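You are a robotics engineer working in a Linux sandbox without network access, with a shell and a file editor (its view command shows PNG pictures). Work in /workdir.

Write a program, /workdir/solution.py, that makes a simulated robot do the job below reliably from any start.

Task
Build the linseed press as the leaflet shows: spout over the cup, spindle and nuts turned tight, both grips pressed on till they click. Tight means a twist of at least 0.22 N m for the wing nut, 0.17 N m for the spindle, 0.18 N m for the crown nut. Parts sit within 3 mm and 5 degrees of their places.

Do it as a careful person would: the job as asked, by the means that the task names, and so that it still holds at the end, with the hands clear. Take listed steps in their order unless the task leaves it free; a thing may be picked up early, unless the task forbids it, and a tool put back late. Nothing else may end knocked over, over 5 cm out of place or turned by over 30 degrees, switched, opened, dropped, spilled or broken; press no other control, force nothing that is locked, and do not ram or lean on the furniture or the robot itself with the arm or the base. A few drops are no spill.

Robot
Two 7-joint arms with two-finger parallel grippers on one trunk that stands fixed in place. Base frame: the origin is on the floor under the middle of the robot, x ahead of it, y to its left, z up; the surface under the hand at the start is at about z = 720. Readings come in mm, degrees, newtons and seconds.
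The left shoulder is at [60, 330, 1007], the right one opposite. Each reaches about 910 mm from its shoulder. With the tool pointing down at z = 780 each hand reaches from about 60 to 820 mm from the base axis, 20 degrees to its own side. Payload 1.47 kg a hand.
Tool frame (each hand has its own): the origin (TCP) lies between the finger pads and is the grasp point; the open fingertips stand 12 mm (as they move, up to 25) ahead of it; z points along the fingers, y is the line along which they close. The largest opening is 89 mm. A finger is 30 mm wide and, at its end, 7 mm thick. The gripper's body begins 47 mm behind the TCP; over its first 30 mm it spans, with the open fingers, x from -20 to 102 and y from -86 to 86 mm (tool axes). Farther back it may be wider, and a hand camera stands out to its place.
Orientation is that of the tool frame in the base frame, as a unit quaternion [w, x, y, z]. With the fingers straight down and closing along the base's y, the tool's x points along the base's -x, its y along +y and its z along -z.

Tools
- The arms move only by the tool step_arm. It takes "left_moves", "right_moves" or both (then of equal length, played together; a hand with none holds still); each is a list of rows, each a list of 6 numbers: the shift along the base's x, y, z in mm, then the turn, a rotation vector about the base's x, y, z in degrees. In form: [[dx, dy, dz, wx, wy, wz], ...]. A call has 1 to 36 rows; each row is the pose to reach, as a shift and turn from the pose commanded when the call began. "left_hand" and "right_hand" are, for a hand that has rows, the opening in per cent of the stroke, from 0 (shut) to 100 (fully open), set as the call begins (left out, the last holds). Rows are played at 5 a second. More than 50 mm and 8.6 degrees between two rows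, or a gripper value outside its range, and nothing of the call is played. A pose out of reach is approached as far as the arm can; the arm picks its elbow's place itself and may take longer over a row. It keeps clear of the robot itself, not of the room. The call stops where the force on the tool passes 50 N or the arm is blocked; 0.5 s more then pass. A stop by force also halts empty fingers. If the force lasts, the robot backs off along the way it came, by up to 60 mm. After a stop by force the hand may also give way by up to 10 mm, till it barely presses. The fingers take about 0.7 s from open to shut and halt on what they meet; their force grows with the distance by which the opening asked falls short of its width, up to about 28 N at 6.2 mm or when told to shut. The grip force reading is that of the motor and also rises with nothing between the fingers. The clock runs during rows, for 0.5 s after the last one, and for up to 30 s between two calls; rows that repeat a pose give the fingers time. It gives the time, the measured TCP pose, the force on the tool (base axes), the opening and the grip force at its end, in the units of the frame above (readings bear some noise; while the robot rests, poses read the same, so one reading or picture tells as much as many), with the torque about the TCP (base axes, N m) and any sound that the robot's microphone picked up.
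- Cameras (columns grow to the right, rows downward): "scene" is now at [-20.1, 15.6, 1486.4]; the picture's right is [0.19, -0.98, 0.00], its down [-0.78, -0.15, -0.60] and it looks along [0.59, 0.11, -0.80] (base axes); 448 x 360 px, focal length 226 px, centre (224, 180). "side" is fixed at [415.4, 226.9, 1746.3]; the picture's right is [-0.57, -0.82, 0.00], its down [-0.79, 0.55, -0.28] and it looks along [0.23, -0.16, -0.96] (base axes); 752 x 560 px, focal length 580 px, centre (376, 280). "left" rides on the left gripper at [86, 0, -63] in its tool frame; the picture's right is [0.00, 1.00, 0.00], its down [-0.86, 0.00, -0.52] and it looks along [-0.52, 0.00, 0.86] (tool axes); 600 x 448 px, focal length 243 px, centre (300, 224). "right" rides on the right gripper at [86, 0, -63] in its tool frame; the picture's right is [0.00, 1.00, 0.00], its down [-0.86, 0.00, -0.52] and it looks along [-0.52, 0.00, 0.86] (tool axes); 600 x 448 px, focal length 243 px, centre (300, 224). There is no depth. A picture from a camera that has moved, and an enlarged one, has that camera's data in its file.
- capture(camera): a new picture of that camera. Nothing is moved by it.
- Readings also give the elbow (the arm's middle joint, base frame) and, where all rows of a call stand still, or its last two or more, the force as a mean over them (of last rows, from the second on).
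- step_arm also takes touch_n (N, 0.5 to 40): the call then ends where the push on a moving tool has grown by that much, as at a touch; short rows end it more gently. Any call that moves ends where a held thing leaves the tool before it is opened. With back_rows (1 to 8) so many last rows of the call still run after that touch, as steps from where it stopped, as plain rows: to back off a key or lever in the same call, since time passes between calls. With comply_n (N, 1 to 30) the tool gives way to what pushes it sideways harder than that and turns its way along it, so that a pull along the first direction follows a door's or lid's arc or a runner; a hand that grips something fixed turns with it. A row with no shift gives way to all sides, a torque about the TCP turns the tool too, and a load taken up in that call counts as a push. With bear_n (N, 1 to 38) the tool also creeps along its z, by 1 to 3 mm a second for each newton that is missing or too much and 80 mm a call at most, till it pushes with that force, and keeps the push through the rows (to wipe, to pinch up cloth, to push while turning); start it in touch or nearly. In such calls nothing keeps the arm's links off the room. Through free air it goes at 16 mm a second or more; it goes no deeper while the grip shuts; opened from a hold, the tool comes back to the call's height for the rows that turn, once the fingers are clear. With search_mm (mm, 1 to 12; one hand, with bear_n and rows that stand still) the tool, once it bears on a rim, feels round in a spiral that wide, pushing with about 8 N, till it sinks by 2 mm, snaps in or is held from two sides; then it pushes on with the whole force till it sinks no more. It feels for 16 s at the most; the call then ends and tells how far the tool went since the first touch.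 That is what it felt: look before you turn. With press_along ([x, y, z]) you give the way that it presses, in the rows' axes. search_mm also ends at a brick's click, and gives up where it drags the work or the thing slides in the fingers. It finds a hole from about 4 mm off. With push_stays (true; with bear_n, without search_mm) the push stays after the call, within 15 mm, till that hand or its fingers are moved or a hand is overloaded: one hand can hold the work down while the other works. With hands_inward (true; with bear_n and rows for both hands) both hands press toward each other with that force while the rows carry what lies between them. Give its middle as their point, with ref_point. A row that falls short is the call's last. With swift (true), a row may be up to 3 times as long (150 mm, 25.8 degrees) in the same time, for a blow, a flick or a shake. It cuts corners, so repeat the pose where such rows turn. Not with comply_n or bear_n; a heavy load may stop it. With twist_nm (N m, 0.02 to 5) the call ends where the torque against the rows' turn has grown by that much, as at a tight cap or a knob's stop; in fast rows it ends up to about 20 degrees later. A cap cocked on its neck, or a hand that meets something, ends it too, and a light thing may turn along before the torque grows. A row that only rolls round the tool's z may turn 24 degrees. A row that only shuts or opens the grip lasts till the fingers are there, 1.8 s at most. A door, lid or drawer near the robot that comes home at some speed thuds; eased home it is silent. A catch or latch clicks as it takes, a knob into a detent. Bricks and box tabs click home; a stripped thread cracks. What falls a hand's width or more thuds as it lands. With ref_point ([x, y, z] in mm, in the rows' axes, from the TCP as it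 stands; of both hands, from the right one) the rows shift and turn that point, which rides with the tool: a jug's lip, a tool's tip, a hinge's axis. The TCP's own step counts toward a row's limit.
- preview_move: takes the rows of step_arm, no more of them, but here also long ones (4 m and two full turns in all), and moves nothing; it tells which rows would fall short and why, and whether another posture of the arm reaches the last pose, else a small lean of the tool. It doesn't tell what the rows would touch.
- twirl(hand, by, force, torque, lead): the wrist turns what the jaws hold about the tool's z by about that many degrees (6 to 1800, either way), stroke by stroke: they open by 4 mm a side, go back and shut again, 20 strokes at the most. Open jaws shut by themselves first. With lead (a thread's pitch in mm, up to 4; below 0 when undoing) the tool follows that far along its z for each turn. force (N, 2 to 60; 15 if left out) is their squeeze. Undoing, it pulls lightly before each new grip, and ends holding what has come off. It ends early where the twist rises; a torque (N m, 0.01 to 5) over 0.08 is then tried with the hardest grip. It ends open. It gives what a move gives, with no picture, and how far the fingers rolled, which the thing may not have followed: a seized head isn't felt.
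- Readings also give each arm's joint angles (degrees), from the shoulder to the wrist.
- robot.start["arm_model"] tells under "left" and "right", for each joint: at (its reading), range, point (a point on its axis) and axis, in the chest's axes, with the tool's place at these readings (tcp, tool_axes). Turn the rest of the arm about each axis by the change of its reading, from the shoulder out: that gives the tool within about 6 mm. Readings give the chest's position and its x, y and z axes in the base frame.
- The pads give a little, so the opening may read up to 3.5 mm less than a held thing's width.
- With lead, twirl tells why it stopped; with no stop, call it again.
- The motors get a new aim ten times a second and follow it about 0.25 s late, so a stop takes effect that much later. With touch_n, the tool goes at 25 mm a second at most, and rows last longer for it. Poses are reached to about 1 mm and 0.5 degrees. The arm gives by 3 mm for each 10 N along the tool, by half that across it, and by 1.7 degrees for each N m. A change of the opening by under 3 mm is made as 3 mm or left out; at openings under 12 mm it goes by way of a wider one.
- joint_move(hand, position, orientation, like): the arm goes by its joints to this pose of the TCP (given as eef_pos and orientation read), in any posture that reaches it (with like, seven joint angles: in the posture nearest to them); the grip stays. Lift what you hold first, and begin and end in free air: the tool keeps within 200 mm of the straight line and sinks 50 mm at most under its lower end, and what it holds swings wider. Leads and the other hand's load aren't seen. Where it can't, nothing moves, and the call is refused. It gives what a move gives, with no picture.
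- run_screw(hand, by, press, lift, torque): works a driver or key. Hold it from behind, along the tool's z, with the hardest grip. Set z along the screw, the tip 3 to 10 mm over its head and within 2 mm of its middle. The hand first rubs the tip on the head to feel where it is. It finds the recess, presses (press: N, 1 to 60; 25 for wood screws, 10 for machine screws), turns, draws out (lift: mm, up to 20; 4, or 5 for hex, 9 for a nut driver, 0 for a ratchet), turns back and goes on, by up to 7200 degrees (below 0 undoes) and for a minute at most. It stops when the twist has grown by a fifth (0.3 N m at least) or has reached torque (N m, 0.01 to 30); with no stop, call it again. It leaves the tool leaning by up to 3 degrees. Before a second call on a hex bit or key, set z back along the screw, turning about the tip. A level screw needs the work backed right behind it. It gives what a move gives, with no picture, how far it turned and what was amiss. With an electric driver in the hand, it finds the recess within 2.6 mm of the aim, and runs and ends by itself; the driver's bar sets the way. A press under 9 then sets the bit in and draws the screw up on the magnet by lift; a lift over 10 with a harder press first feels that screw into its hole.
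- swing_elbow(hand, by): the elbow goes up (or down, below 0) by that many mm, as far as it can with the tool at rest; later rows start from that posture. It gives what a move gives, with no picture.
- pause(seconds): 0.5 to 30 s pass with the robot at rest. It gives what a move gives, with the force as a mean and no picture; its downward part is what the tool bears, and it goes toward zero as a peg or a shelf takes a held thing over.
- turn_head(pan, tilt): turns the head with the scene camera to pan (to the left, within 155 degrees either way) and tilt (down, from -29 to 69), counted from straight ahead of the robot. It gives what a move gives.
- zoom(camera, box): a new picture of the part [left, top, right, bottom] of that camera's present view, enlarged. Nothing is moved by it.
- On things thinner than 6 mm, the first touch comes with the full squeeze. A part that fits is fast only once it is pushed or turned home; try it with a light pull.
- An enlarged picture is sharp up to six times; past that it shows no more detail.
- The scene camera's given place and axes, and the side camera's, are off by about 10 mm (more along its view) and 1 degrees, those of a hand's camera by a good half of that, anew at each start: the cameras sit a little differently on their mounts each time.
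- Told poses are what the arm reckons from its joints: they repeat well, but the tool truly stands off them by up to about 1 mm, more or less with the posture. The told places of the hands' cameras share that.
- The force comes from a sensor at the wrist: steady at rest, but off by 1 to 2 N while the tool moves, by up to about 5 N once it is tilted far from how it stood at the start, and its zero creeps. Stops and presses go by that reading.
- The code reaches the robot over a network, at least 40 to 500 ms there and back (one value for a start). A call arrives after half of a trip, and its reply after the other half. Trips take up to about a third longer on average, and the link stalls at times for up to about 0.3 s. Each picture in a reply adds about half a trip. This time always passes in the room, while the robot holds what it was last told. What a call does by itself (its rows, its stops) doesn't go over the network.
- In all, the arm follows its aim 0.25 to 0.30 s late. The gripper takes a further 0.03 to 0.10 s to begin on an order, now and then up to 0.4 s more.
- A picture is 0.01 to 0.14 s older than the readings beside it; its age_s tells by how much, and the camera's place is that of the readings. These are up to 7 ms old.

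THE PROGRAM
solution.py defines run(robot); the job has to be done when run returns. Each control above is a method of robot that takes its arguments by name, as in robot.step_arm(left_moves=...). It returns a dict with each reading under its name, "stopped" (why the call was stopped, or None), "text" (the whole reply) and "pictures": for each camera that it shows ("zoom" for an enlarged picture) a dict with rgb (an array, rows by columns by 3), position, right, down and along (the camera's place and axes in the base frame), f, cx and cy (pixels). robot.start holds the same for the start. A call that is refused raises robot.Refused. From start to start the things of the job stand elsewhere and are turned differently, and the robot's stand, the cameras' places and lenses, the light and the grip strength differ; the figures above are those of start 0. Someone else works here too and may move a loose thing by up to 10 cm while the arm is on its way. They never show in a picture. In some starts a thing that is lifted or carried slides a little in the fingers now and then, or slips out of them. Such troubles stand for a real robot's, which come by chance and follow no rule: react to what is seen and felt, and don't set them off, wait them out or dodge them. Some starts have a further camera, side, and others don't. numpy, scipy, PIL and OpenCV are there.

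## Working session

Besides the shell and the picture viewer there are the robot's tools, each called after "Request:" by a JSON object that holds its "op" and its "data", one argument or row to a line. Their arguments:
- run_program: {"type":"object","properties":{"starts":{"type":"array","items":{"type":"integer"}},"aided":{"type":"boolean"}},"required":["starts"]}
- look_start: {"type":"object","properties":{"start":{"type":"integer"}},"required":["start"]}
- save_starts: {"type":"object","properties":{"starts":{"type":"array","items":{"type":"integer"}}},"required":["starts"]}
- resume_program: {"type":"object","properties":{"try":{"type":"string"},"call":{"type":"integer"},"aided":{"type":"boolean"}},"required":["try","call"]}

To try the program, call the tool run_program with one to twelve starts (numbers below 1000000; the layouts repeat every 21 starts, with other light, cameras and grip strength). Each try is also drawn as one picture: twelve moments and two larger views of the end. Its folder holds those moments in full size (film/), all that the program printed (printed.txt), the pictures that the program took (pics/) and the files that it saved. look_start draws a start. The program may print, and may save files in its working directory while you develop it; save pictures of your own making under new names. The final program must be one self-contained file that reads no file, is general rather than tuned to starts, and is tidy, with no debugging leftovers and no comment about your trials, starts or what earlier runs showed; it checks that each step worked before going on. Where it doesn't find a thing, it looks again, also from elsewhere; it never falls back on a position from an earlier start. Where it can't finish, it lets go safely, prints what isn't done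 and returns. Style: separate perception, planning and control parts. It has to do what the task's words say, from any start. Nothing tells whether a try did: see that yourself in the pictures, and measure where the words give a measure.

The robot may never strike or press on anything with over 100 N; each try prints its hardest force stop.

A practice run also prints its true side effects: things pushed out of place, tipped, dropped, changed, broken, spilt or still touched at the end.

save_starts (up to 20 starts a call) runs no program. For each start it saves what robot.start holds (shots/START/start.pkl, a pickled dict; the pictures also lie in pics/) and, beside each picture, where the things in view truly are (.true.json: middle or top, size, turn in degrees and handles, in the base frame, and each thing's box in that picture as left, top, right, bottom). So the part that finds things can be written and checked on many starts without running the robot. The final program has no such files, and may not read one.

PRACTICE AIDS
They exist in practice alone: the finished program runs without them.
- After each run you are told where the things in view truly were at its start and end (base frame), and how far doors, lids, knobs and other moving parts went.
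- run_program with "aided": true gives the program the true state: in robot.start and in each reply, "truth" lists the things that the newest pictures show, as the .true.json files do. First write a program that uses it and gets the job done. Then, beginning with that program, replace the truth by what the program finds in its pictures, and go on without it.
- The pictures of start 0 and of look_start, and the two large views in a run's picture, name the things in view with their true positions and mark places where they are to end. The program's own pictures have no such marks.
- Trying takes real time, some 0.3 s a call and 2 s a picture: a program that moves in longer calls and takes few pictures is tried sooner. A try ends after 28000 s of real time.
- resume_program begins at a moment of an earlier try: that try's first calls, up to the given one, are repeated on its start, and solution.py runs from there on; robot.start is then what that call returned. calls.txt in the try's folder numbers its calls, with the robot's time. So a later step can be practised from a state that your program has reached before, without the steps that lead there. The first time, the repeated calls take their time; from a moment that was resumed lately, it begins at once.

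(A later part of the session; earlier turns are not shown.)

```bash
cd /workdir; cat src/i_*.py src/j_*.py src/m_*.py
```

```text
# =============================================================================
# Perception: what is known of the table, kept up to date
# =============================================================================

BENCH_LOW, BENCH_HIGH = np.array([210.0, -620.0]), np.array([1020.0, 620.0])


class Scene:
    """The base with the parts built onto it, the things that lie about, and the unknown rest.

    lost lists the parts that have to be sought.
    """

    def __init__(self):
        self.base = None
        self.built = []
        self.loose = []
        self.lost = []
        self.unknown = np.full(np.round((MAP_HIGH - MAP_LOW) / COARSE).astype(int), TABLE + TALLEST, np.float32)

    @property
    def things(self):
        return [self.base] * bool(self.base) + self.built + self.loose

    def terrain(self, *without):
        """The heights of all things; a lost part counts both where it last was and where it last rested."""
        ghosts = [apply(pose, thing.kind.shape.surface) for thing in self.lost for pose in (thing.pose, thing.rested)]
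        return Terrain(self.unknown, ghosts + [thing.points for thing in self.things if thing not in without])

    def blockers(self, *without):
        return [(thing.kind.shape, thing.pose) for thing in self.things if thing not in without]

    def missing(self):
        """How many things of each kind are not accounted for."""
        counts = {kind: kind.count - sum(thing.kind is kind for thing in self.things) for kind in KINDS}
        return {kind: count for kind, count in counts.items() if count > 0}

    def add(self, thing):
        """Notes a loose thing, in the place of the unknown lump that it may have been."""
        self.loose.append(thing)
        points = thing.points
        ground = np.zeros(self.unknown.shape, np.uint8)
        ground[Terrain.cells(points, COARSE)] = 1
        self.unknown[(cv2.dilate(ground, np.ones((7, 7))) > 0) & (self.unknown < points[:, 2].max() + 40)] = TABLE

    def lose(self, thing):
        for things in (self.loose, self.built):
            if thing in things:
                things.remove(thing)
        self.lost.append(thing)

    def move_base(self, pose):
        before = self.base.pose
        self.base.rest_at(pose)
        for thing in self.built:
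            thing.rest_at(self.base.pose @ inverse(before) @ thing.pose)

    def is_cluttered(self, spot):
        return self.unknown[Terrain.cells(spot, COARSE)] > TABLE

    def score_in(self, views, thing):
        """How well the best of the views bears a thing out, or None if none of them has it in sight."""
        scores = []
        for view in views:
            if view.shows(apply(thing.pose, thing.kind.shape.corners)).all():
                piece = view.around(thing.points[::20], 25)
                piece.blockers = view.blockers[:1] + self.blockers(thing)
                if piece.hidden(thing.points[::40]).mean() < 0.4:
                    scores.append(refine([piece], thing.kind.shape, thing.pose, (2, 2, 1, 0, 0, 0)).score)
        return max(scores, default=None)

    def take_stock(self, views, except_for=None):
        """Forgets the things that are gone from their places, and adds the missing ones that the views show."""
        self.loose = [thing for thing in self.loose if (self.score_in(views, thing) or 1) > 0.42]
        wanted = {kind: count for kind, count in self.missing().items() if kind is not except_for}
        candidates = []
        for view in views:
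            view.blockers[1:] = self.blockers()
            candidates += sight(view, colours(view), list(wanted), BENCH_LOW, BENCH_HIGH)
        for thing in choose(candidates, wanted, self.things):
            if thing.kind is BASE:
                self.base = thing
            else:
                self.add(thing)
            if thing.kind is RACK:
                pillars = [Thing(PILLAR, thing.pose @ shift(x, 0, RACK_TOP)) for x in (-RACK_PEG_X, RACK_PEG_X)]
                pillars.sort(key=lambda pillar: -(self.score_in(views, pillar) or 0))
                self.loose += pillars[:self.missing().get(PILLAR, 0)]

    def hints(self, views, kind, near):
        """The spots at which the views show something like a part of this kind, likeliest first."""
        found = []
        for view in views:
            view.blockers[1:] = self.blockers()
            found += [(4 * (0.75 - thing.score), np.append(thing.middle[:2], TABLE))
                      for thing in sight(view, colours(view), [kind], BENCH_LOW, BENCH_HIGH, tumbled=True) if thing.score > 0.4]
            found += [(cost, spot) for cost, spot in strays(view, kind, self.things)
                      if np.all(np.clip(spot[:2], BENCH_LOW, BENCH_HIGH) == spot[:2])]
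        spots = []
        for _, spot in sorted(found, key=lambda entry: entry[0] + 2 * self.is_cluttered(entry[1]) + norm((entry[1] - near)[:2]) / 250):
            if all(norm(spot - other) > 20 for other in spots):
                spots.append(spot)
        return spots

    def look_at(self, eye, thing):
        """A close look for a loose thing about where it was. Tells whether it is there."""
        kind, tipped = thing.kind, 10 < lean(thing.pose) < 170
        view = eye.close_up(thing.points[::20], 16, self.blockers(thing))
        turns = (0, -10, 10) if kind.period or tipped else (0,)
        fit = follow(view, kind.shape, thing.pose, 12, on_table_slack(kind, thing.pose), turns)
        if tipped or kind is PILLAR:
            fit = refine([view], kind.shape, fit.pose, (2, 2, 1.5, 4, 4, 4 * bool(kind.period)), fit.pose)
        there = fit.score * colour_share(view, kind, fit.pose) ** 0.5 > (0.42 if thing.studied or kind.soft else 0.56)
        if there:
            thing.rest_at(fit.pose)
        return there

    def look_at_press(self, eye, blockers):
        """Follows the base if it is well in sight, and evens out small differences. False if it is not about where it was."""
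        points = self.base.points[::200]
        if eye.share_in_view(points) < 0.6:
            return True
        view = eye.close_up(points, 15, self.blockers(self.base) + blockers)
        fit = refine([view], BASE.shape, self.base.pose, (3, 3, 0.7, 0, 0, 1.5))
        if fit.score < 0.6:
            fit = follow(view, BASE.shape, self.base.pose, 20, (3, 3, 0.7, 0, 0, 2), range(-9, 10, 3))
        length, angle = distance(fit.pose, self.base.pose)
        if fit.points > 250 and fit.score > 0.62:
            self.move_base(between(self.base.pose, fit.pose, 1 if length > 4.5 or angle > 2.5 else 0.3))
        return fit.points <= 250 or fit.sure


# =============================================================================
# Planning: the leaflet
# =============================================================================

HOVER = 20.0  # mm between a part and its guide while the hand looks at both
ROD = Shape(Lathe([(0, 120), (3.9, 120, 0), (3.9, 180), (3, ROD_TOP), (0, ROD_TOP)]))
RODS = Shape(*[solid for x in (-ROD_X, ROD_X) for solid in ROD.placed(shift(x))])
DRIVE = Shape(Lathe([(0, 78), (2.9, 78), (2.9, 91.5), (0, 91.5)], drawn=False), SPINDLE_WITH_DRIVE.solids[1])

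# travel: from where the thread first bears to the seat. enough: the twist that the task asks for.
# aim: the twist to go for. stroke and opening: how the fingers get round the part for a new grip.
Thread = collections.namedtuple("Thread", "pitch travel enough aim stroke opening")
WING_NUT_THREAD = Thread(1.25, 7.8, 0.22, 0.42, 180, 50)
SPINDLE_THREAD = Thread(1.75, 10, 0.17, 0.33, 280, 40)
CROWN_THREAD = Thread(1.0, 6.3, 0.18, 0.33, 280, 40)


class Step:
    """One part to fit.

    guide is the shape that leads it in; that stands at place in the frame of the part of step `on`,
    or of the base. seat is the part's pose in the guide's frame; the two first meet `entry` over it.
    The hand brings the part down to `short` over its seat; from there it drops, or is screwed or pressed.
    turned is a shape that shows how the guide has been left turned by the screwing before.
    """

    def __init__(self, kind, guide, seat, entry, on=None, place=np.eye(4), short=0.0, thread=None, snaps=False, turned=None):
        self.kind, self.guide, self.seat, self.entry, self.on, self.place = kind, guide, seat, entry, on, place
        self.short, self.thread, self.snaps, self.turned = thread.travel if thread else short, thread, snaps, turned
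        self.drops = bool(short) and not snaps
        self.period = 0 if thread else kind.period

    def carrier(self, scene):
        return scene.base if self.on is None else scene.built[self.on]

    def guide_pose(self, scene):
        return self.carrier(scene).pose @ self.place

    def seat_pose(self, scene):
        return self.guide_pose(scene) @ self.seat

    def site(self, scene):
        return Site(alike(self.period, self.seat_pose(scene)), self.entry + HOVER - self.short, RELEASE_GAPS,
                    steepest=61.0, short=self.short)

    def height_of(self, pose, scene):
        """How far over its seat a part with this pose is on its guide, or None if it is not on it."""
        seat, middle = self.seat_pose(scene), self.kind.shape.middle
        offset = apply(pose, middle) - apply(frame(seat[:3, 3], pose if self.kind.period else seat), middle)
        tilt = min(lean(pose), 180 - lean(pose)) if self.kind.two_ended else lean(pose)
        askew = self.period and abs(wrap(yaw(pose) - yaw(seat), self.period)) > 8
        return None if norm(offset[:2]) > 7 or tilt > 7 or askew else offset[2]


ROD_PLACES = [shift(x) for x in (-ROD_X, ROD_X)]
STEPS = [
    Step(CUP, BASE.shape, shift(0, SEAT_Y, 13.7), 5),
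    Step(PAN, BASE.shape, shift(z=51.7), 6, short=2),
    Step(PLATE, PAN.shape, shift(z=3), 14, on=1, short=3),
    Step(RING, PLATE.shape, shift(), 14, on=2, short=4.5),
    Step(PUCK, RING.shape, shift(z=12), 10, on=3),
    Step(RING, RING.shape, shift(z=17.9), 18, on=3),
    Step(RING, RING.shape, shift(z=17.9), 4, on=5),
    Step(PISTON, RING.shape, shift(z=0.2), 22, on=6),
    *[Step(PILLAR, ROD, shift(z=13.7), ROD_TOP - 13.7, place=place) for place in ROD_PLACES],
    Step(CROSSHEAD, RODS, shift(z=138.7), ROD_TOP - 138.7),
    *[Step(WASHER, ROD, shift(z=156.3), ROD_TOP - 156.3, place=place) for place in ROD_PLACES],
    *[Step(WING_NUT, ROD, shift(z=162.6), ROD_TOP - 162.6, place=place, thread=WING_NUT_THREAD) for place in ROD_PLACES],
    Step(SPINDLE, CROSSHEAD.shape, shift(z=-10.5), 34, on=10, thread=SPINDLE_THREAD),
    Step(BAR, SPINDLE_WITH_DRIVE, shift(z=67.2), 24.3, on=15, turned=DRIVE),
    Step(CROWN, SPINDLE_WITH_DRIVE, shift(z=79.1), 12.4, on=15, thread=CROWN_THREAD),
    Step(GRIP, BAR.shape, shift(-PIN_X, 0, 11), PIN_TOP - 11, on=16, short=2.5, snaps=True, turned=BAR.shape),
    Step(GRIP, BAR.shape, shift(PIN_X, 0, 11), PIN_TOP - 11, on=16, short=2.5, snaps=True),
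]


def hemmed_in(scene, chains, kinds):
    """The loose parts of these kinds that no hand could take in their turn, with the press grown in the way."""
    later, found = copy.copy(scene), []
    later.built, later.loose = list(scene.built), [thing for thing in scene.loose if thing.kind is RACK]
    for step in STEPS[len(scene.built):]:
        last_of_its_kind = all(other.kind is not step.kind for other in STEPS[len(later.built) + 1:])
        for thing in scene.loose if last_of_its_kind and step.kind in kinds else ():
            if thing.kind is step.kind and norm((thing.middle - scene.base.middle)[:2]) < 240:
                terrain = later.terrain()
                if not plan_transfer(thing.kind, picking_site(thing, terrain), staging_site(thing, terrain), terrain, chains, 45):
                    found.append(thing)
        later.built.append(Thing(step.kind, step.seat_pose(later)))
        if step.kind is BAR:
            later.lost = [Thing(BAR, later.built[-1].pose @ turn(z=angle)) for angle in (45, 90, 135)]
    return found


def base_haul(scene, chains):
    """Where no hand could turn a nut on the far rod: a haul that draws the base a little nearer by the other one."""
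    near, far = sorted((apply(scene.base.pose @ place, (0, 0, 0)) for place in ROD_PLACES),
                       key=lambda rod: min(norm((rod - chain.shoulder)[:2]) for chain in chains.values()))
    side = min(chains, key=lambda side: norm((far - chains[side].shoulder)[:2]))
    inward, lengths = -heading(bearing(far - chains[side].shoulder)), np.arange(0, 60, 2)
    uprights = np.vstack([fingertips_at(far + length * inward + (ROD_TOP + HOVER) * Z, 20, (bearing(inward),)) for length in lengths])
    within = np.isfinite(chains[side].solve(uprights)[1])
    if within[0]:
        return None
    way = min(lengths[np.argmax(within) or -1] + 14, 49) * inward
    points = scene.base.points
    terrain = Terrain(scene.unknown, [points[np.linalg.norm((points - near)[:, :2], axis=1) > 6], *(thing.points for thing in scene.loose)])
    poses = fingertips_at(near + (ROD_TOP - 60) * Z, 8, bearing(inward) + np.array([90, -90]))
    found = best_reach(poses, 0, 30, terrain, {side: chains[side]}, ((0, 0, 70), way))
    return found and Haul(side, poses[found[1]], 30, way)


# =============================================================================
# Control: the job
# =============================================================================

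ATTEMPTS = 9  # for each step
HAULS = 7


class Job:
    """Goes through the leaflet step by step, and looks and tries again after any trouble."""

    def __init__(self, robot):
        self.hands = Hands(robot)
        self.scene = self.hands.scene
        self.fitter = Fitter(self.hands)
        self.shifts_left = collections.Counter({kind: 4 for kind in KINDS})
        self.hauls = collections.Counter()
        self.done = 0

    def persist(self, action, *arguments):
        for attempt in range(ATTEMPTS):
            try:
                if attempt:
                    self.hands.back_off()
                return action(*arguments)
            except Trouble:
                if attempt == ATTEMPTS - 1:
                    raise

    def find_lost(self, step):
        """Seeks what has slipped or is gone. The part for this step may be on its guide."""
        hands, scene = self.hands, self.scene
        while scene.lost and not hands.load:
            lost, seat, thing = scene.lost[0], step.seat_pose(scene), None
            kind = lost.kind
            if kind is step.kind and norm((lost.middle - seat[:3, 3])[:2]) < 25:
                guesses = [shift(z=height) @ seat @ turn(z=angle) for height in {0, step.short / 2, step.short}
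                           for angle in range(0, kind.period if step.thread and kind.period else 1, 15)]
                thing = hands.examine(kind, seat[:3, 3], guesses)
            thing = thing or hands.seek(lost)
            scene.lost.pop(0)
            height = thing and step.height_of(thing.pose, scene)
            if kind is step.kind and height is not None and -4 < height < (0 if step.drops else step.short) + 5.5:
                thing.rest_at(frame(seat[:3, 3] + max(height - 1, 0) * Z * bool(step.thread or step.snaps),
                                    turn(z=yaw(thing.pose if step.thread else seat))))
                scene.built.append(thing)
            elif thing:
                scene.add(thing)

    def free(self, things):
        """Does something to make one of these parts easier to take. Tells whether there was anything to do."""
        hands, scene = self.hands, self.scene
        tipped = [thing for thing in things if thing.shifts and lean(thing.pose) > thing.kind.staged[0] + 15]
        things = [thing for thing in things if thing.shifts < 4]
        if any(hands.move_aside(thing, righting=True) for thing in tipped) or any(map(hands.move_aside, things)):
            return True
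        for thing in things:
            others = sorted((other for other in scene.loose if other is not thing and other.kind.holds),
                            key=lambda other: norm(other.middle - thing.middle) - other.kind.shape.radius)
            if hands.staging_plan(thing, others):
                needless = []
                for other in reversed(others[:6]):
                    rest = [some for some in others if some is not other and some not in needless]
                    needless += [other] * bool(hands.staging_plan(thing, rest))
                if any(hands.move_aside(other) for other in others[:6] if other not in needless):
                    return True
        self.hauls[self.done] += 1
        return self.hauls[self.done] <= HAULS and any(map(hands.draw_near, things))

    def fetch(self, step):
        """Gets a part for this step into a hand, with a grasp that suits its seat."""
        hands, scene = self.hands, self.scene
        for turn_number in range(5):
            things = [thing for thing in scene.loose if thing.kind is step.kind]
            if not things and not scene.lost:
                scene.lost.append(Thing(step.kind, scene.base.pose @ shift(0, 100)))
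            if scene.lost:
                raise Trouble(f"the {step.kind.name} has to be sought")
            plans = [(hands.plan(thing, step.site(scene)), thing) for thing in things]
            plan, thing = min(((plan, thing) for plan, thing in plans if plan), key=lambda entry: entry[0].cost, default=(None, None))
            easy = plan and (turn_number or plan.cost < 23 + 0.05 * lean(thing.pose))
            if easy or (plan and not hands.move_aside(thing)):
                return hands.take(thing, plan)
            if not plan and not self.free(things):
                hands.survey()
                for thing in [thing for thing in scene.loose if thing.kind is step.kind and not thing.studied]:
                    scene.lose(thing)
                break
        raise Trouble(f"there is no way to take the {step.kind.name}")

    def attempt(self, step):
        hands, scene, fitter = self.hands, self.scene, self.fitter
        load, home = hands.load, False
        if load:
            load.tries += 1
            if load.thing.kind is not step.kind or load.tries > 2 or not load.aim_at(step.site(scene), scene.terrain()):
                hands.put_aside()
        self.find_lost(step)
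        if len(scene.built) == self.done:
            if not hands.load:
                self.make_room()
                if step.turned:
                    fitter.read_turn(step)
                self.fetch(step)
            home = fitter.insert(step)
        try:
            if step.thread:
                fitter.screw(step)
            elif step.snaps and not home:
                fitter.press(step)
            fitter.check(step)
        except Trouble:
            scene.lose(scene.built[-1])
            raise

    def do(self, step):
        self.persist(self.attempt, step)
        self.done += 1

    def prepare(self):
        self.hands.survey()
        if self.scene.missing():
            self.hands.survey()
        if not self.scene.base:
            raise Trouble("the base is nowhere to be seen")

    def draw_base_near(self):
        """Draws the base a little nearer if a rod stands out of reach, past no loose part."""
        hands, scene = self.hands, self.scene
        if hands.load:
            hands.put_aside()
        self.find_lost(STEPS[0])
        plan = base_haul(scene, hands.chains)
        if plan:
            swept = Terrain(scene.unknown, [scene.base.points + share * plan.way for share in (0.5, 1)])
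            for thing in [thing for thing in scene.loose if swept.room(thing.points[::10] + 14 * Z, 12).min() < 0]:
                if thing.kind.holds:
                    hands.move_aside(thing)
            hands.haul(scene.base, plan)
            hands.find_press()

    def make_room(self):
        """Moves the parts that the press would hem in, as far as they can be got at by now."""
        things = hemmed_in(self.scene, self.hands.chains, [kind for kind in KINDS if self.shifts_left[kind] > 0])
        self.shifts_left = collections.Counter({thing.kind: self.shifts_left[thing.kind] for thing in things})
        for thing in things:
            self.shifts_left[thing.kind] -= self.hands.move_aside(thing) or self.hands.draw_near(thing)

    def look_over(self):
        """Looks at the finished press from two sides, and names the parts that are in sight but not in their places."""
        scene = self.scene
        views = self.hands.two_views(scene.base.pose[:3, 3] + 120 * Z, 170, scene.base)
        amiss = [thing.kind.name for thing in scene.built if (scene.score_in(views, thing) or 1) < 0.35]
        print("Not seen in place at the end: " + ", ".join(amiss) if amiss else "The press is built.")

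    def clear_off(self):
        """Lets go safely of anything held and takes both hands away."""
        hands = self.hands
        if hands.load:
            hands.put_aside()
        hands.park(hands.arm)
        for arm in hands.arms.values():
            hands.park(arm)

    def run(self):
        try:
            if not self.scene.base:
                self.persist(self.prepare)
            if not self.done:
                self.persist(self.draw_base_near)
            for step in STEPS[self.done:]:
                self.do(step)
            self.persist(self.look_over)
        except Trouble as trouble:
            left = ", ".join(step.kind.name for step in STEPS[self.done:])
            print(f"Stopped because {trouble}. Not fitted: {left or 'nothing'}.")
            with contextlib.suppress(Trouble):
                self.hands.back_off()
        try:
            self.persist(self.clear_off)
        except Trouble as trouble:
            print(f"The hands could not be taken away because {trouble}.")


def run(robot):
    Job(robot).run()
```

```bash
cd /workdir; cat src/k_*.py
```

```text
# =============================================================================
# Control: looking, taking, carrying and setting down
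# =============================================================================

SURVEY_SHIFTS = ((0, 0), (-50, 70), (-25, -45))


def station(x, y, z=TABLE + 450):
    """The tool pose from which the camera at that point looks down on the table, clear of the fingers."""
    axes = turn(z=180) @ DOWN @ turn(y=18)
    return frame(np.array([x, y, z]) - apply(axes, CAMERA_MOUNT[:3, 3]), axes)


def way_out(tool):
    """The steepest way up that keeps to the plane of the pads."""
    return unit(Z - tool[2, 1] * tool[:3, 1])


class Load:
    """A part between the fingers of an arm, and the plan for it."""

    def __init__(self, arm, thing, plan, in_hand):
        self.arm, self.thing, self.in_hand = arm, thing, in_hand
        self.grasp, self.target, self.opening = plan.grasp, plan.target, plan.release_opening
        self.tries = 0

    @property
    def pose(self):
        return self.arm.pose @ self.in_hand

    @property
    def blocker(self):
        return self.thing.kind.shape, self.pose

    def tool_for(self, pose, period):
        """The tool pose that gives the part this pose, with as little turning as the period allows."""
        now = self.arm.aim @ self.in_hand
        if period:
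            pose = min(alike(period, pose), key=lambda other: distance(other, now)[1])
        else:
            pose = frame(pose[:3, 3], rotation(swing(now[:3, 2], pose[:3, 2])) @ now[:3, :3])
        return pose @ inverse(self.in_hand)

    def aim_at(self, site, terrain):
        """Plans anew for the part as it is held now. Tells whether it can go to the site so."""
        self.grasp = Grasp(inverse(self.in_hand), self.grasp.width)
        (cost,), (self.target,), (self.opening,) = site.rate(self.arm.chain, [self.grasp], terrain, np.array([99.0]))
        return np.isfinite(cost)


class Hands:
    """Both arms at work on the scene. One of them works at a time."""

    def __init__(self, robot):
        self.link = Link(robot)
        self.arms = {side: Arm(self.link, side) for side in ("left", "right")}
        self.chains = {side: arm.chain for side, arm in self.arms.items()}
        self.arm = self.arms["left"]
        self.scene = Scene()
        self.load = None
        self.surveys = 0

    def watch(self, stopped):
        """Raises where a move has lost its load, or should have been free and was stopped."""
        load = self.load
        if load and (load.arm.width < load.grasp.width - 6 or "left the tool" in self.link.readings["text"]):
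            load.thing.pose, self.load = load.pose, None
            self.scene.lose(load.thing)
            raise Trouble(f"the {load.thing.kind.name} slipped out of the fingers")
        if stopped:
            raise Trouble(stopped)

    def router(self, arm, opening=None):
        load = apply(self.load.in_hand, self.load.thing.kind.shape.surface[::5]) if self.load else np.zeros((0, 3))
        return Router(arm.chain, self.scene.terrain(), arm.width if self.load or not opening else opening, load)

    def come_over(self, arm, goal):
        """Goes to where the way on to the goal is straight."""
        router = self.router(arm)
        ends = router.route(arm.aim, goal)
        if ends:
            (first, _), (last, angles) = ends
            if distance(arm.aim, first)[0] > 3:
                self.watch(arm.move(first))
            return self.watch(arm.swing(last, angles))
        first, last = router.top_of(arm.aim), router.top_of(goal)
        postures = router.detour(first, last)
        if postures is None:
            raise Trouble("there is no free way")
        self.watch(arm.move(first))
        for pose, angles in zip([*arm.chain.forward(postures)[0][:-1], last], postures):
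            self.watch(arm.swing(pose, angles))

    def travel(self, arm, goal, openings=()):
        """Goes to a pose. There the fingers get the first of the openings that they have ample room for, or the last."""
        terrain = self.scene.terrain()
        suited = [opening for opening in openings if hand_clear(goal[None], (opening,), terrain, 1)[0]] + list(openings[-1:])
        if suited and suited[0] < arm.width - 3:
            self.watch(arm.move(self.router(arm).top_of(arm.aim)))
            arm.open_to(suited[0])
        self.come_over(arm, goal)
        self.watch(arm.move(goal, 25, settle=2))
        if suited and suited[0] > arm.width + 3:
            arm.open_to(suited[0])

    def park(self, arm):
        rest = station(400, 480 * np.sign(arm.chain.shoulder[1]))
        if distance(arm.aim, rest)[0] > 30:
            self.come_over(arm, rest)

    def use(self, side):
        """The arm of that side, with the other one out of its way."""
        for arm in self.arms.values():
            if arm.side != side:
                self.park(arm)
        self.arm = self.arms[side]
        return self.arm

    def back_off(self):
        """Gets the working hand clear after a trouble: with its load if that comes along, else open."""
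        arm, load = self.arm, self.load
        if load:
            points = apply(load.pose, load.thing.kind.shape.surface[::10])
            stopped = arm.rise(max(HOVER - self.scene.terrain().room(points, 1.5).min(), 0), 5, touch_n=15)
            self.watch(None)
            if not stopped or norm(arm.force) < 8:
                return
            load.thing.pose, self.load = load.pose, None
            self.scene.lose(load.thing)
        arm.open_to(min(arm.width + 14, STROKE))
        arm.rise(35, 10)

    def survey(self, except_for=None):
        """Looks the whole table over, each time from a little elsewhere, and takes stock. Gives sharp views."""
        sharp, whole, (ahead, aside) = [], [], SURVEY_SHIFTS[self.surveys % len(SURVEY_SHIFTS)]
        self.surveys += 1
        for arm in self.arms.values():
            if self.scene.base:
                self.park(arm)
                arm.open_to(STROKE)
            else:
                arm.rise(max(TABLE + 360 - arm.pose[2, 3], 0))
        for x in (750, 440):
            for arm in self.arms.values():
                self.watch(arm.swing_to(station(x + ahead, (240 + aside) * np.sign(arm.chain.shoulder[1]))))
                if not self.scene.base and x == 750 and arm.eye.calibrate() < 0.55 and self.surveys < 3:
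                    raise Trouble("the fingers are not clearly seen")
                sharp.append(arm.eye.wide())
                whole.append(arm.eye.whole())
        self.scene.take_stock(sharp, except_for)
        self.scene.unknown = np.minimum(self.scene.unknown, unknown_heights(whole, self.scene.things))
        return sharp

    def glance(self, spot, except_for):
        """Looks over the table round a spot, if a camera gets there, and takes stock. Gives sharp views."""
        views = []
        with contextlib.suppress(OutOfSight):
            views.append(self.look_from(np.append(spot[:2], TABLE), (380, 440)).wide())
            self.scene.take_stock(views, except_for)
        return views

    def look_from(self, spot, ranges, other_than=None, subject=None):
        """Brings a camera to where it sees a spot freely, from another side than a view did. Gives that eye."""
        poses, ways = viewpoints(spot, ranges)
        cameras = poses[:, :3, 3] + poses[:, :3, :3] @ CAMERA_MOUNT[:3, 3]
        costs = 0.04 * np.degrees(np.arccos(np.clip(-ways[:, 2], -1, 1))) + 0.008 * np.linalg.norm(cameras - spot, axis=1)
        if other_than:
            costs += 0.3 * np.maximum(40 - np.degrees(np.arccos(np.clip(ways @ unit(spot - other_than.eye), -1, 1))), 0)
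        options = []
        for arm in [self.load.arm] if self.load else self.arms.values():
            totals = costs + self.router(arm, STROKE).rate(poses) + 0.003 * np.linalg.norm(poses[:, :3, 3] - arm.aim[:3, 3], axis=1)
            options += [(totals[k], k, arm.side) for k in np.argsort(totals)[:40] if np.isfinite(totals[k])]
        if not options:
            raise OutOfSight("no camera gets a view of that spot")
        patch = spot + [(0, 0, 8), (12, 0, 8), (-12, 0, 8), (0, 12, 8), (0, -12, 8)]
        near = [(shape, inverse(pose)) for shape, pose in self.scene.blockers(subject) if norm((pose[:3, 3] - spot)[:2]) < 200]

        def cost(option):
            hidden = [shape.hides(apply(back, patch), apply(back, cameras[option[1]])) for shape, back in near]
            return option[0] + 6 * np.any([np.zeros(len(patch)), *hidden], axis=0).mean()

        _, k, side = min(options, key=cost)
        arm = self.use(side)
        self.travel(arm, poses[k], () if self.load else (STROKE,))
        return arm.eye

    def two_views(self, spot, radius, subject=None):
        """Close views of all within the radius of a spot, from two sides."""
        views = []
        for _ in range(2):
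            eye = self.look_from(spot, (170 + radius, 250 + radius), views[0] if views else None, subject)
            views.append(eye.close_up(spot[None], radius, self.scene.blockers(subject)))
        return views

    def examine(self, kind, spot, guesses=(), subject=None):
        """The part of that kind that lies in whatever way on the surface at a spot, or None."""
        try:
            views = self.two_views(spot + 8 * Z, kind.shape.radius + 25, subject)
        except OutOfSight:
            return None
        fit = identify(views, kind, spot, guesses)
        return fit and Thing(kind, fit.pose, fit.score, studied=True)

    def search(self, kind, near):
        """Seeks a part: round a spot, then all over the table. Gives it, unless taking stock has found it."""
        scene, count, tried, doubtful = self.scene, self.scene.missing().get(kind, 0), [], []
        for look in (functools.partial(self.glance, near), self.survey):
            views = look(except_for=kind)
            if scene.missing().get(kind, 0) < max(count, 1):
                return None
            fresh = [spot for spot in scene.hints(views, kind, near) if all(norm(spot - other) > 15 for other in tried)]
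            for spot in fresh[:3]:
                tried.append(spot)
                thing = self.examine(kind, spot)
                if thing and thing.convincing:
                    return thing
                if thing and not scene.is_cluttered(thing.middle):
                    doubtful.append(thing)
        if not doubtful:
            raise Trouble(f"the {kind.name} is nowhere to be seen")
        return max(doubtful, key=lambda thing: thing.score)

    def seek(self, lost):
        """Looks for a lost part where it last rested, if it left the hand near there, and then elsewhere."""
        points = apply(lost.rested, lost.kind.shape.surface)
        spot = np.append(apply(lost.rested, lost.kind.shape.middle)[:2], points[:, 2].min())
        if norm((lost.middle - spot)[:2]) < 40:
            thing = self.examine(lost.kind, spot, [lost.rested])
            if thing and thing.convincing:
                return thing
        return self.search(lost.kind, lost.middle)

    def find_press(self):
        """Seeks the base round where it was."""
        scene, base = self.scene, self.scene.base
        eye = self.look_from(base.pose[:3, 3] + 20 * Z, (420, 480), subject=base)
        held = [self.load.blocker] if self.load else []
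        poses = [turned_about(base.pose, base.middle, angle * Z) for angle in range(-48, 49, 4)]
        fit = locate(eye.whole(held), BASE.shape, poses, 130, (4, 4, 0.7, 0, 0, 3), keep=6)
        if fit.evidence > 10:
            scene.move_base(fit.pose)
        if not scene.look_at_press(eye, held):
            raise Trouble("the base is nowhere to be seen")

    def plan(self, thing, target):
        terrain = self.scene.terrain(thing)
        return plan_transfer(thing.kind, picking_site(thing, terrain), target, terrain, self.chains)

    def staging_plan(self, thing, without=(), righting=False):
        """A way to lay a part where it is easier to take, were some other things not there."""
        terrain = self.scene.terrain(thing, *without)
        site = staging_site(thing, terrain, righting)
        return plan_transfer(thing.kind, picking_site(thing, terrain), site, terrain, self.chains)

    def grip(self, arm, goal, plan, kind):
        """Comes down over a part, in the plane of the pads, and shuts the fingers on it."""
        self.watch(arm.move(moved(goal, 40 * way_out(goal)), 15, opening=plan.pick_opening))
        if arm.move(goal, 5, settle=1, touch_n=5) and arm.pose[2, 3] > goal[2, 3] + 1.5:
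            raise Trouble(f"the fingers met something beside the {kind.name}")
        held = arm.pinch(plan.grasp.width) if kind.soft else arm.shut_on(plan.grasp.width)
        if not held:
            raise Trouble(f"the {kind.name} is not properly between the fingers")

    def take(self, thing, plan):
        """Looks at the thing from over it, grips it as planned and lifts it."""
        scene, grasp, before = self.scene, plan.grasp, thing.pose
        arm, rise = self.use(plan.side), picking_site(thing, scene.terrain(thing)).rise
        self.travel(arm, shift(z=rise) @ plan.source @ grasp.pose, (STROKE, plan.pick_opening))
        if not scene.look_at(arm.eye, thing):
            scene.lose(thing)
            raise Trouble(f"the {thing.kind.name} is not where it was")
        if max(distance(before, thing.pose)) > 9:
            raise Trouble(f"the {thing.kind.name} has moved")
        source = thing.pose @ inverse(before) @ plan.source
        try:
            self.grip(arm, source @ grasp.pose, plan, thing.kind)
        except Trouble:
            scene.lose(thing)
            raise
        scene.loose.remove(thing)
        in_hand = inverse(arm.pose) @ source
        self.load = Load(arm, thing, plan, moved(in_hand, (inverse(grasp.pose) - in_hand)[1, 3] * Y))
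        self.watch(arm.rise(rise, 10))

    def carry_over(self, pose):
        """Carries the load, low over the table as far as may be, to where it can come straight down to a pose."""
        arm, goal = self.arm, pose @ inverse(self.load.in_hand)
        foot = self.router(arm).foot(arm.aim, goal)
        if foot is not None:
            self.come_over(arm, foot)
        self.come_over(arm, goal)

    def look_in_hand(self):
        """Follows the load as it slides in the fingers."""
        load, arm = self.load, self.arm
        view = arm.eye.close_up(apply(load.pose, load.thing.kind.shape.surface[::20]), 8, self.scene.blockers())
        fit = sight_in_hand(view, load.thing.kind, arm.pose, load.in_hand)
        if fit.sure or (fit.score > 0.46 and fit.points > 250):
            load.in_hand = inverse(arm.pose) @ fit.pose

    def let_go(self, rise):
        load, self.load = self.load, None
        self.arm.open_to(load.opening)
        self.arm.move(moved(self.arm.aim, rise * way_out(self.arm.aim)), 15, settle=1)

    def set_down(self):
        """Sets the load on the table as planned."""
        load, arm = self.load, self.arm
        thing, pose = load.thing, load.target
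        self.travel(arm, shift(z=25) @ pose @ inverse(load.in_hand))
        self.look_in_hand()
        goal = load.tool_for(pose, thing.kind.period)
        self.watch(arm.move(shift(z=10) @ goal, 10))
        arm.move(shift(z=-3) @ goal, 1.5, touch_n=3)
        self.watch(None)
        self.let_go(45)
        thing.rest_at(thing.kind.settled(pose))
        thing.studied, thing.shifts = False, thing.shifts + 1
        self.scene.add(thing)

    def put_aside(self):
        """Frees the hand of its load: onto a bare spot, or else back to where it lay."""
        load, terrain = self.load, self.scene.terrain()
        if not load.aim_at(staging_site(load.thing, terrain), terrain):
            load.target, load.opening = load.thing.rested, load.grasp.opening(RELEASE_GAPS[-1])
        self.set_down()

    def move_aside(self, thing, righting=False):
        """Lays a part where it is easier to take. Tells whether there is a way to."""
        plan = self.staging_plan(thing, righting=righting)
        if plan:
            self.take(thing, plan)
            self.set_down()
        return bool(plan)

    def haul(self, thing, plan):
        """Draws a thing over the table as planned. Where it ends has to be seen anew."""
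        scene, arm, middle = self.scene, self.use(plan.side), thing.middle
        rise = max(40, thing.points[:, 2].max() - plan.pose[2, 3] + 35)
        self.travel(arm, shift(z=rise) @ plan.pose, (plan.opening,))
        if thing is not scene.base and not scene.look_at(arm.eye, thing):
            return
        goal = moved(plan.pose, (thing.middle - middle) * (1, 1, 0))
        arm.move(shift(z=8) @ goal, 5, touch_n=5)
        arm.move(shift(z=0 if plan.opening else -7) @ goal, 1.5, settle=1, touch_n=5)
        if arm.pose[2, 3] < goal[2, 3] + 4 and not plan.opening:
            arm.play(np.outer(np.clip(np.arange(-2, 23) / 22, 0, 1), [*plan.way, 0, 0, 0]), bear_n=8, press_along=[0, 0, -1])
        elif arm.pose[2, 3] < goal[2, 3] + 4:
            if arm.shut_slowly():
                arm.move(moved(arm.aim, plan.way + Z), 5, settle=1)
            arm.open_to(min(arm.width + 14, plan.opening))
        thing.rest_at(moved(thing.pose, (arm.pose - goal)[:3, 3] * (1, 1, 0)))
        arm.rise(rise, 10)

    def draw_near(self, thing):
        """Drags or rakes a part that no hand can lift as it lies. Tells whether there is a way to."""
        plan = drag(thing, self.scene.terrain, self.chains) or rake(thing, self.scene.terrain, self.chains)
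        if plan:
            self.haul(thing, plan)
            self.scene.lose(thing)
            found = self.seek(thing)
            self.scene.lost.remove(thing)
            if found:
                self.scene.add(found)
        return bool(plan)
```

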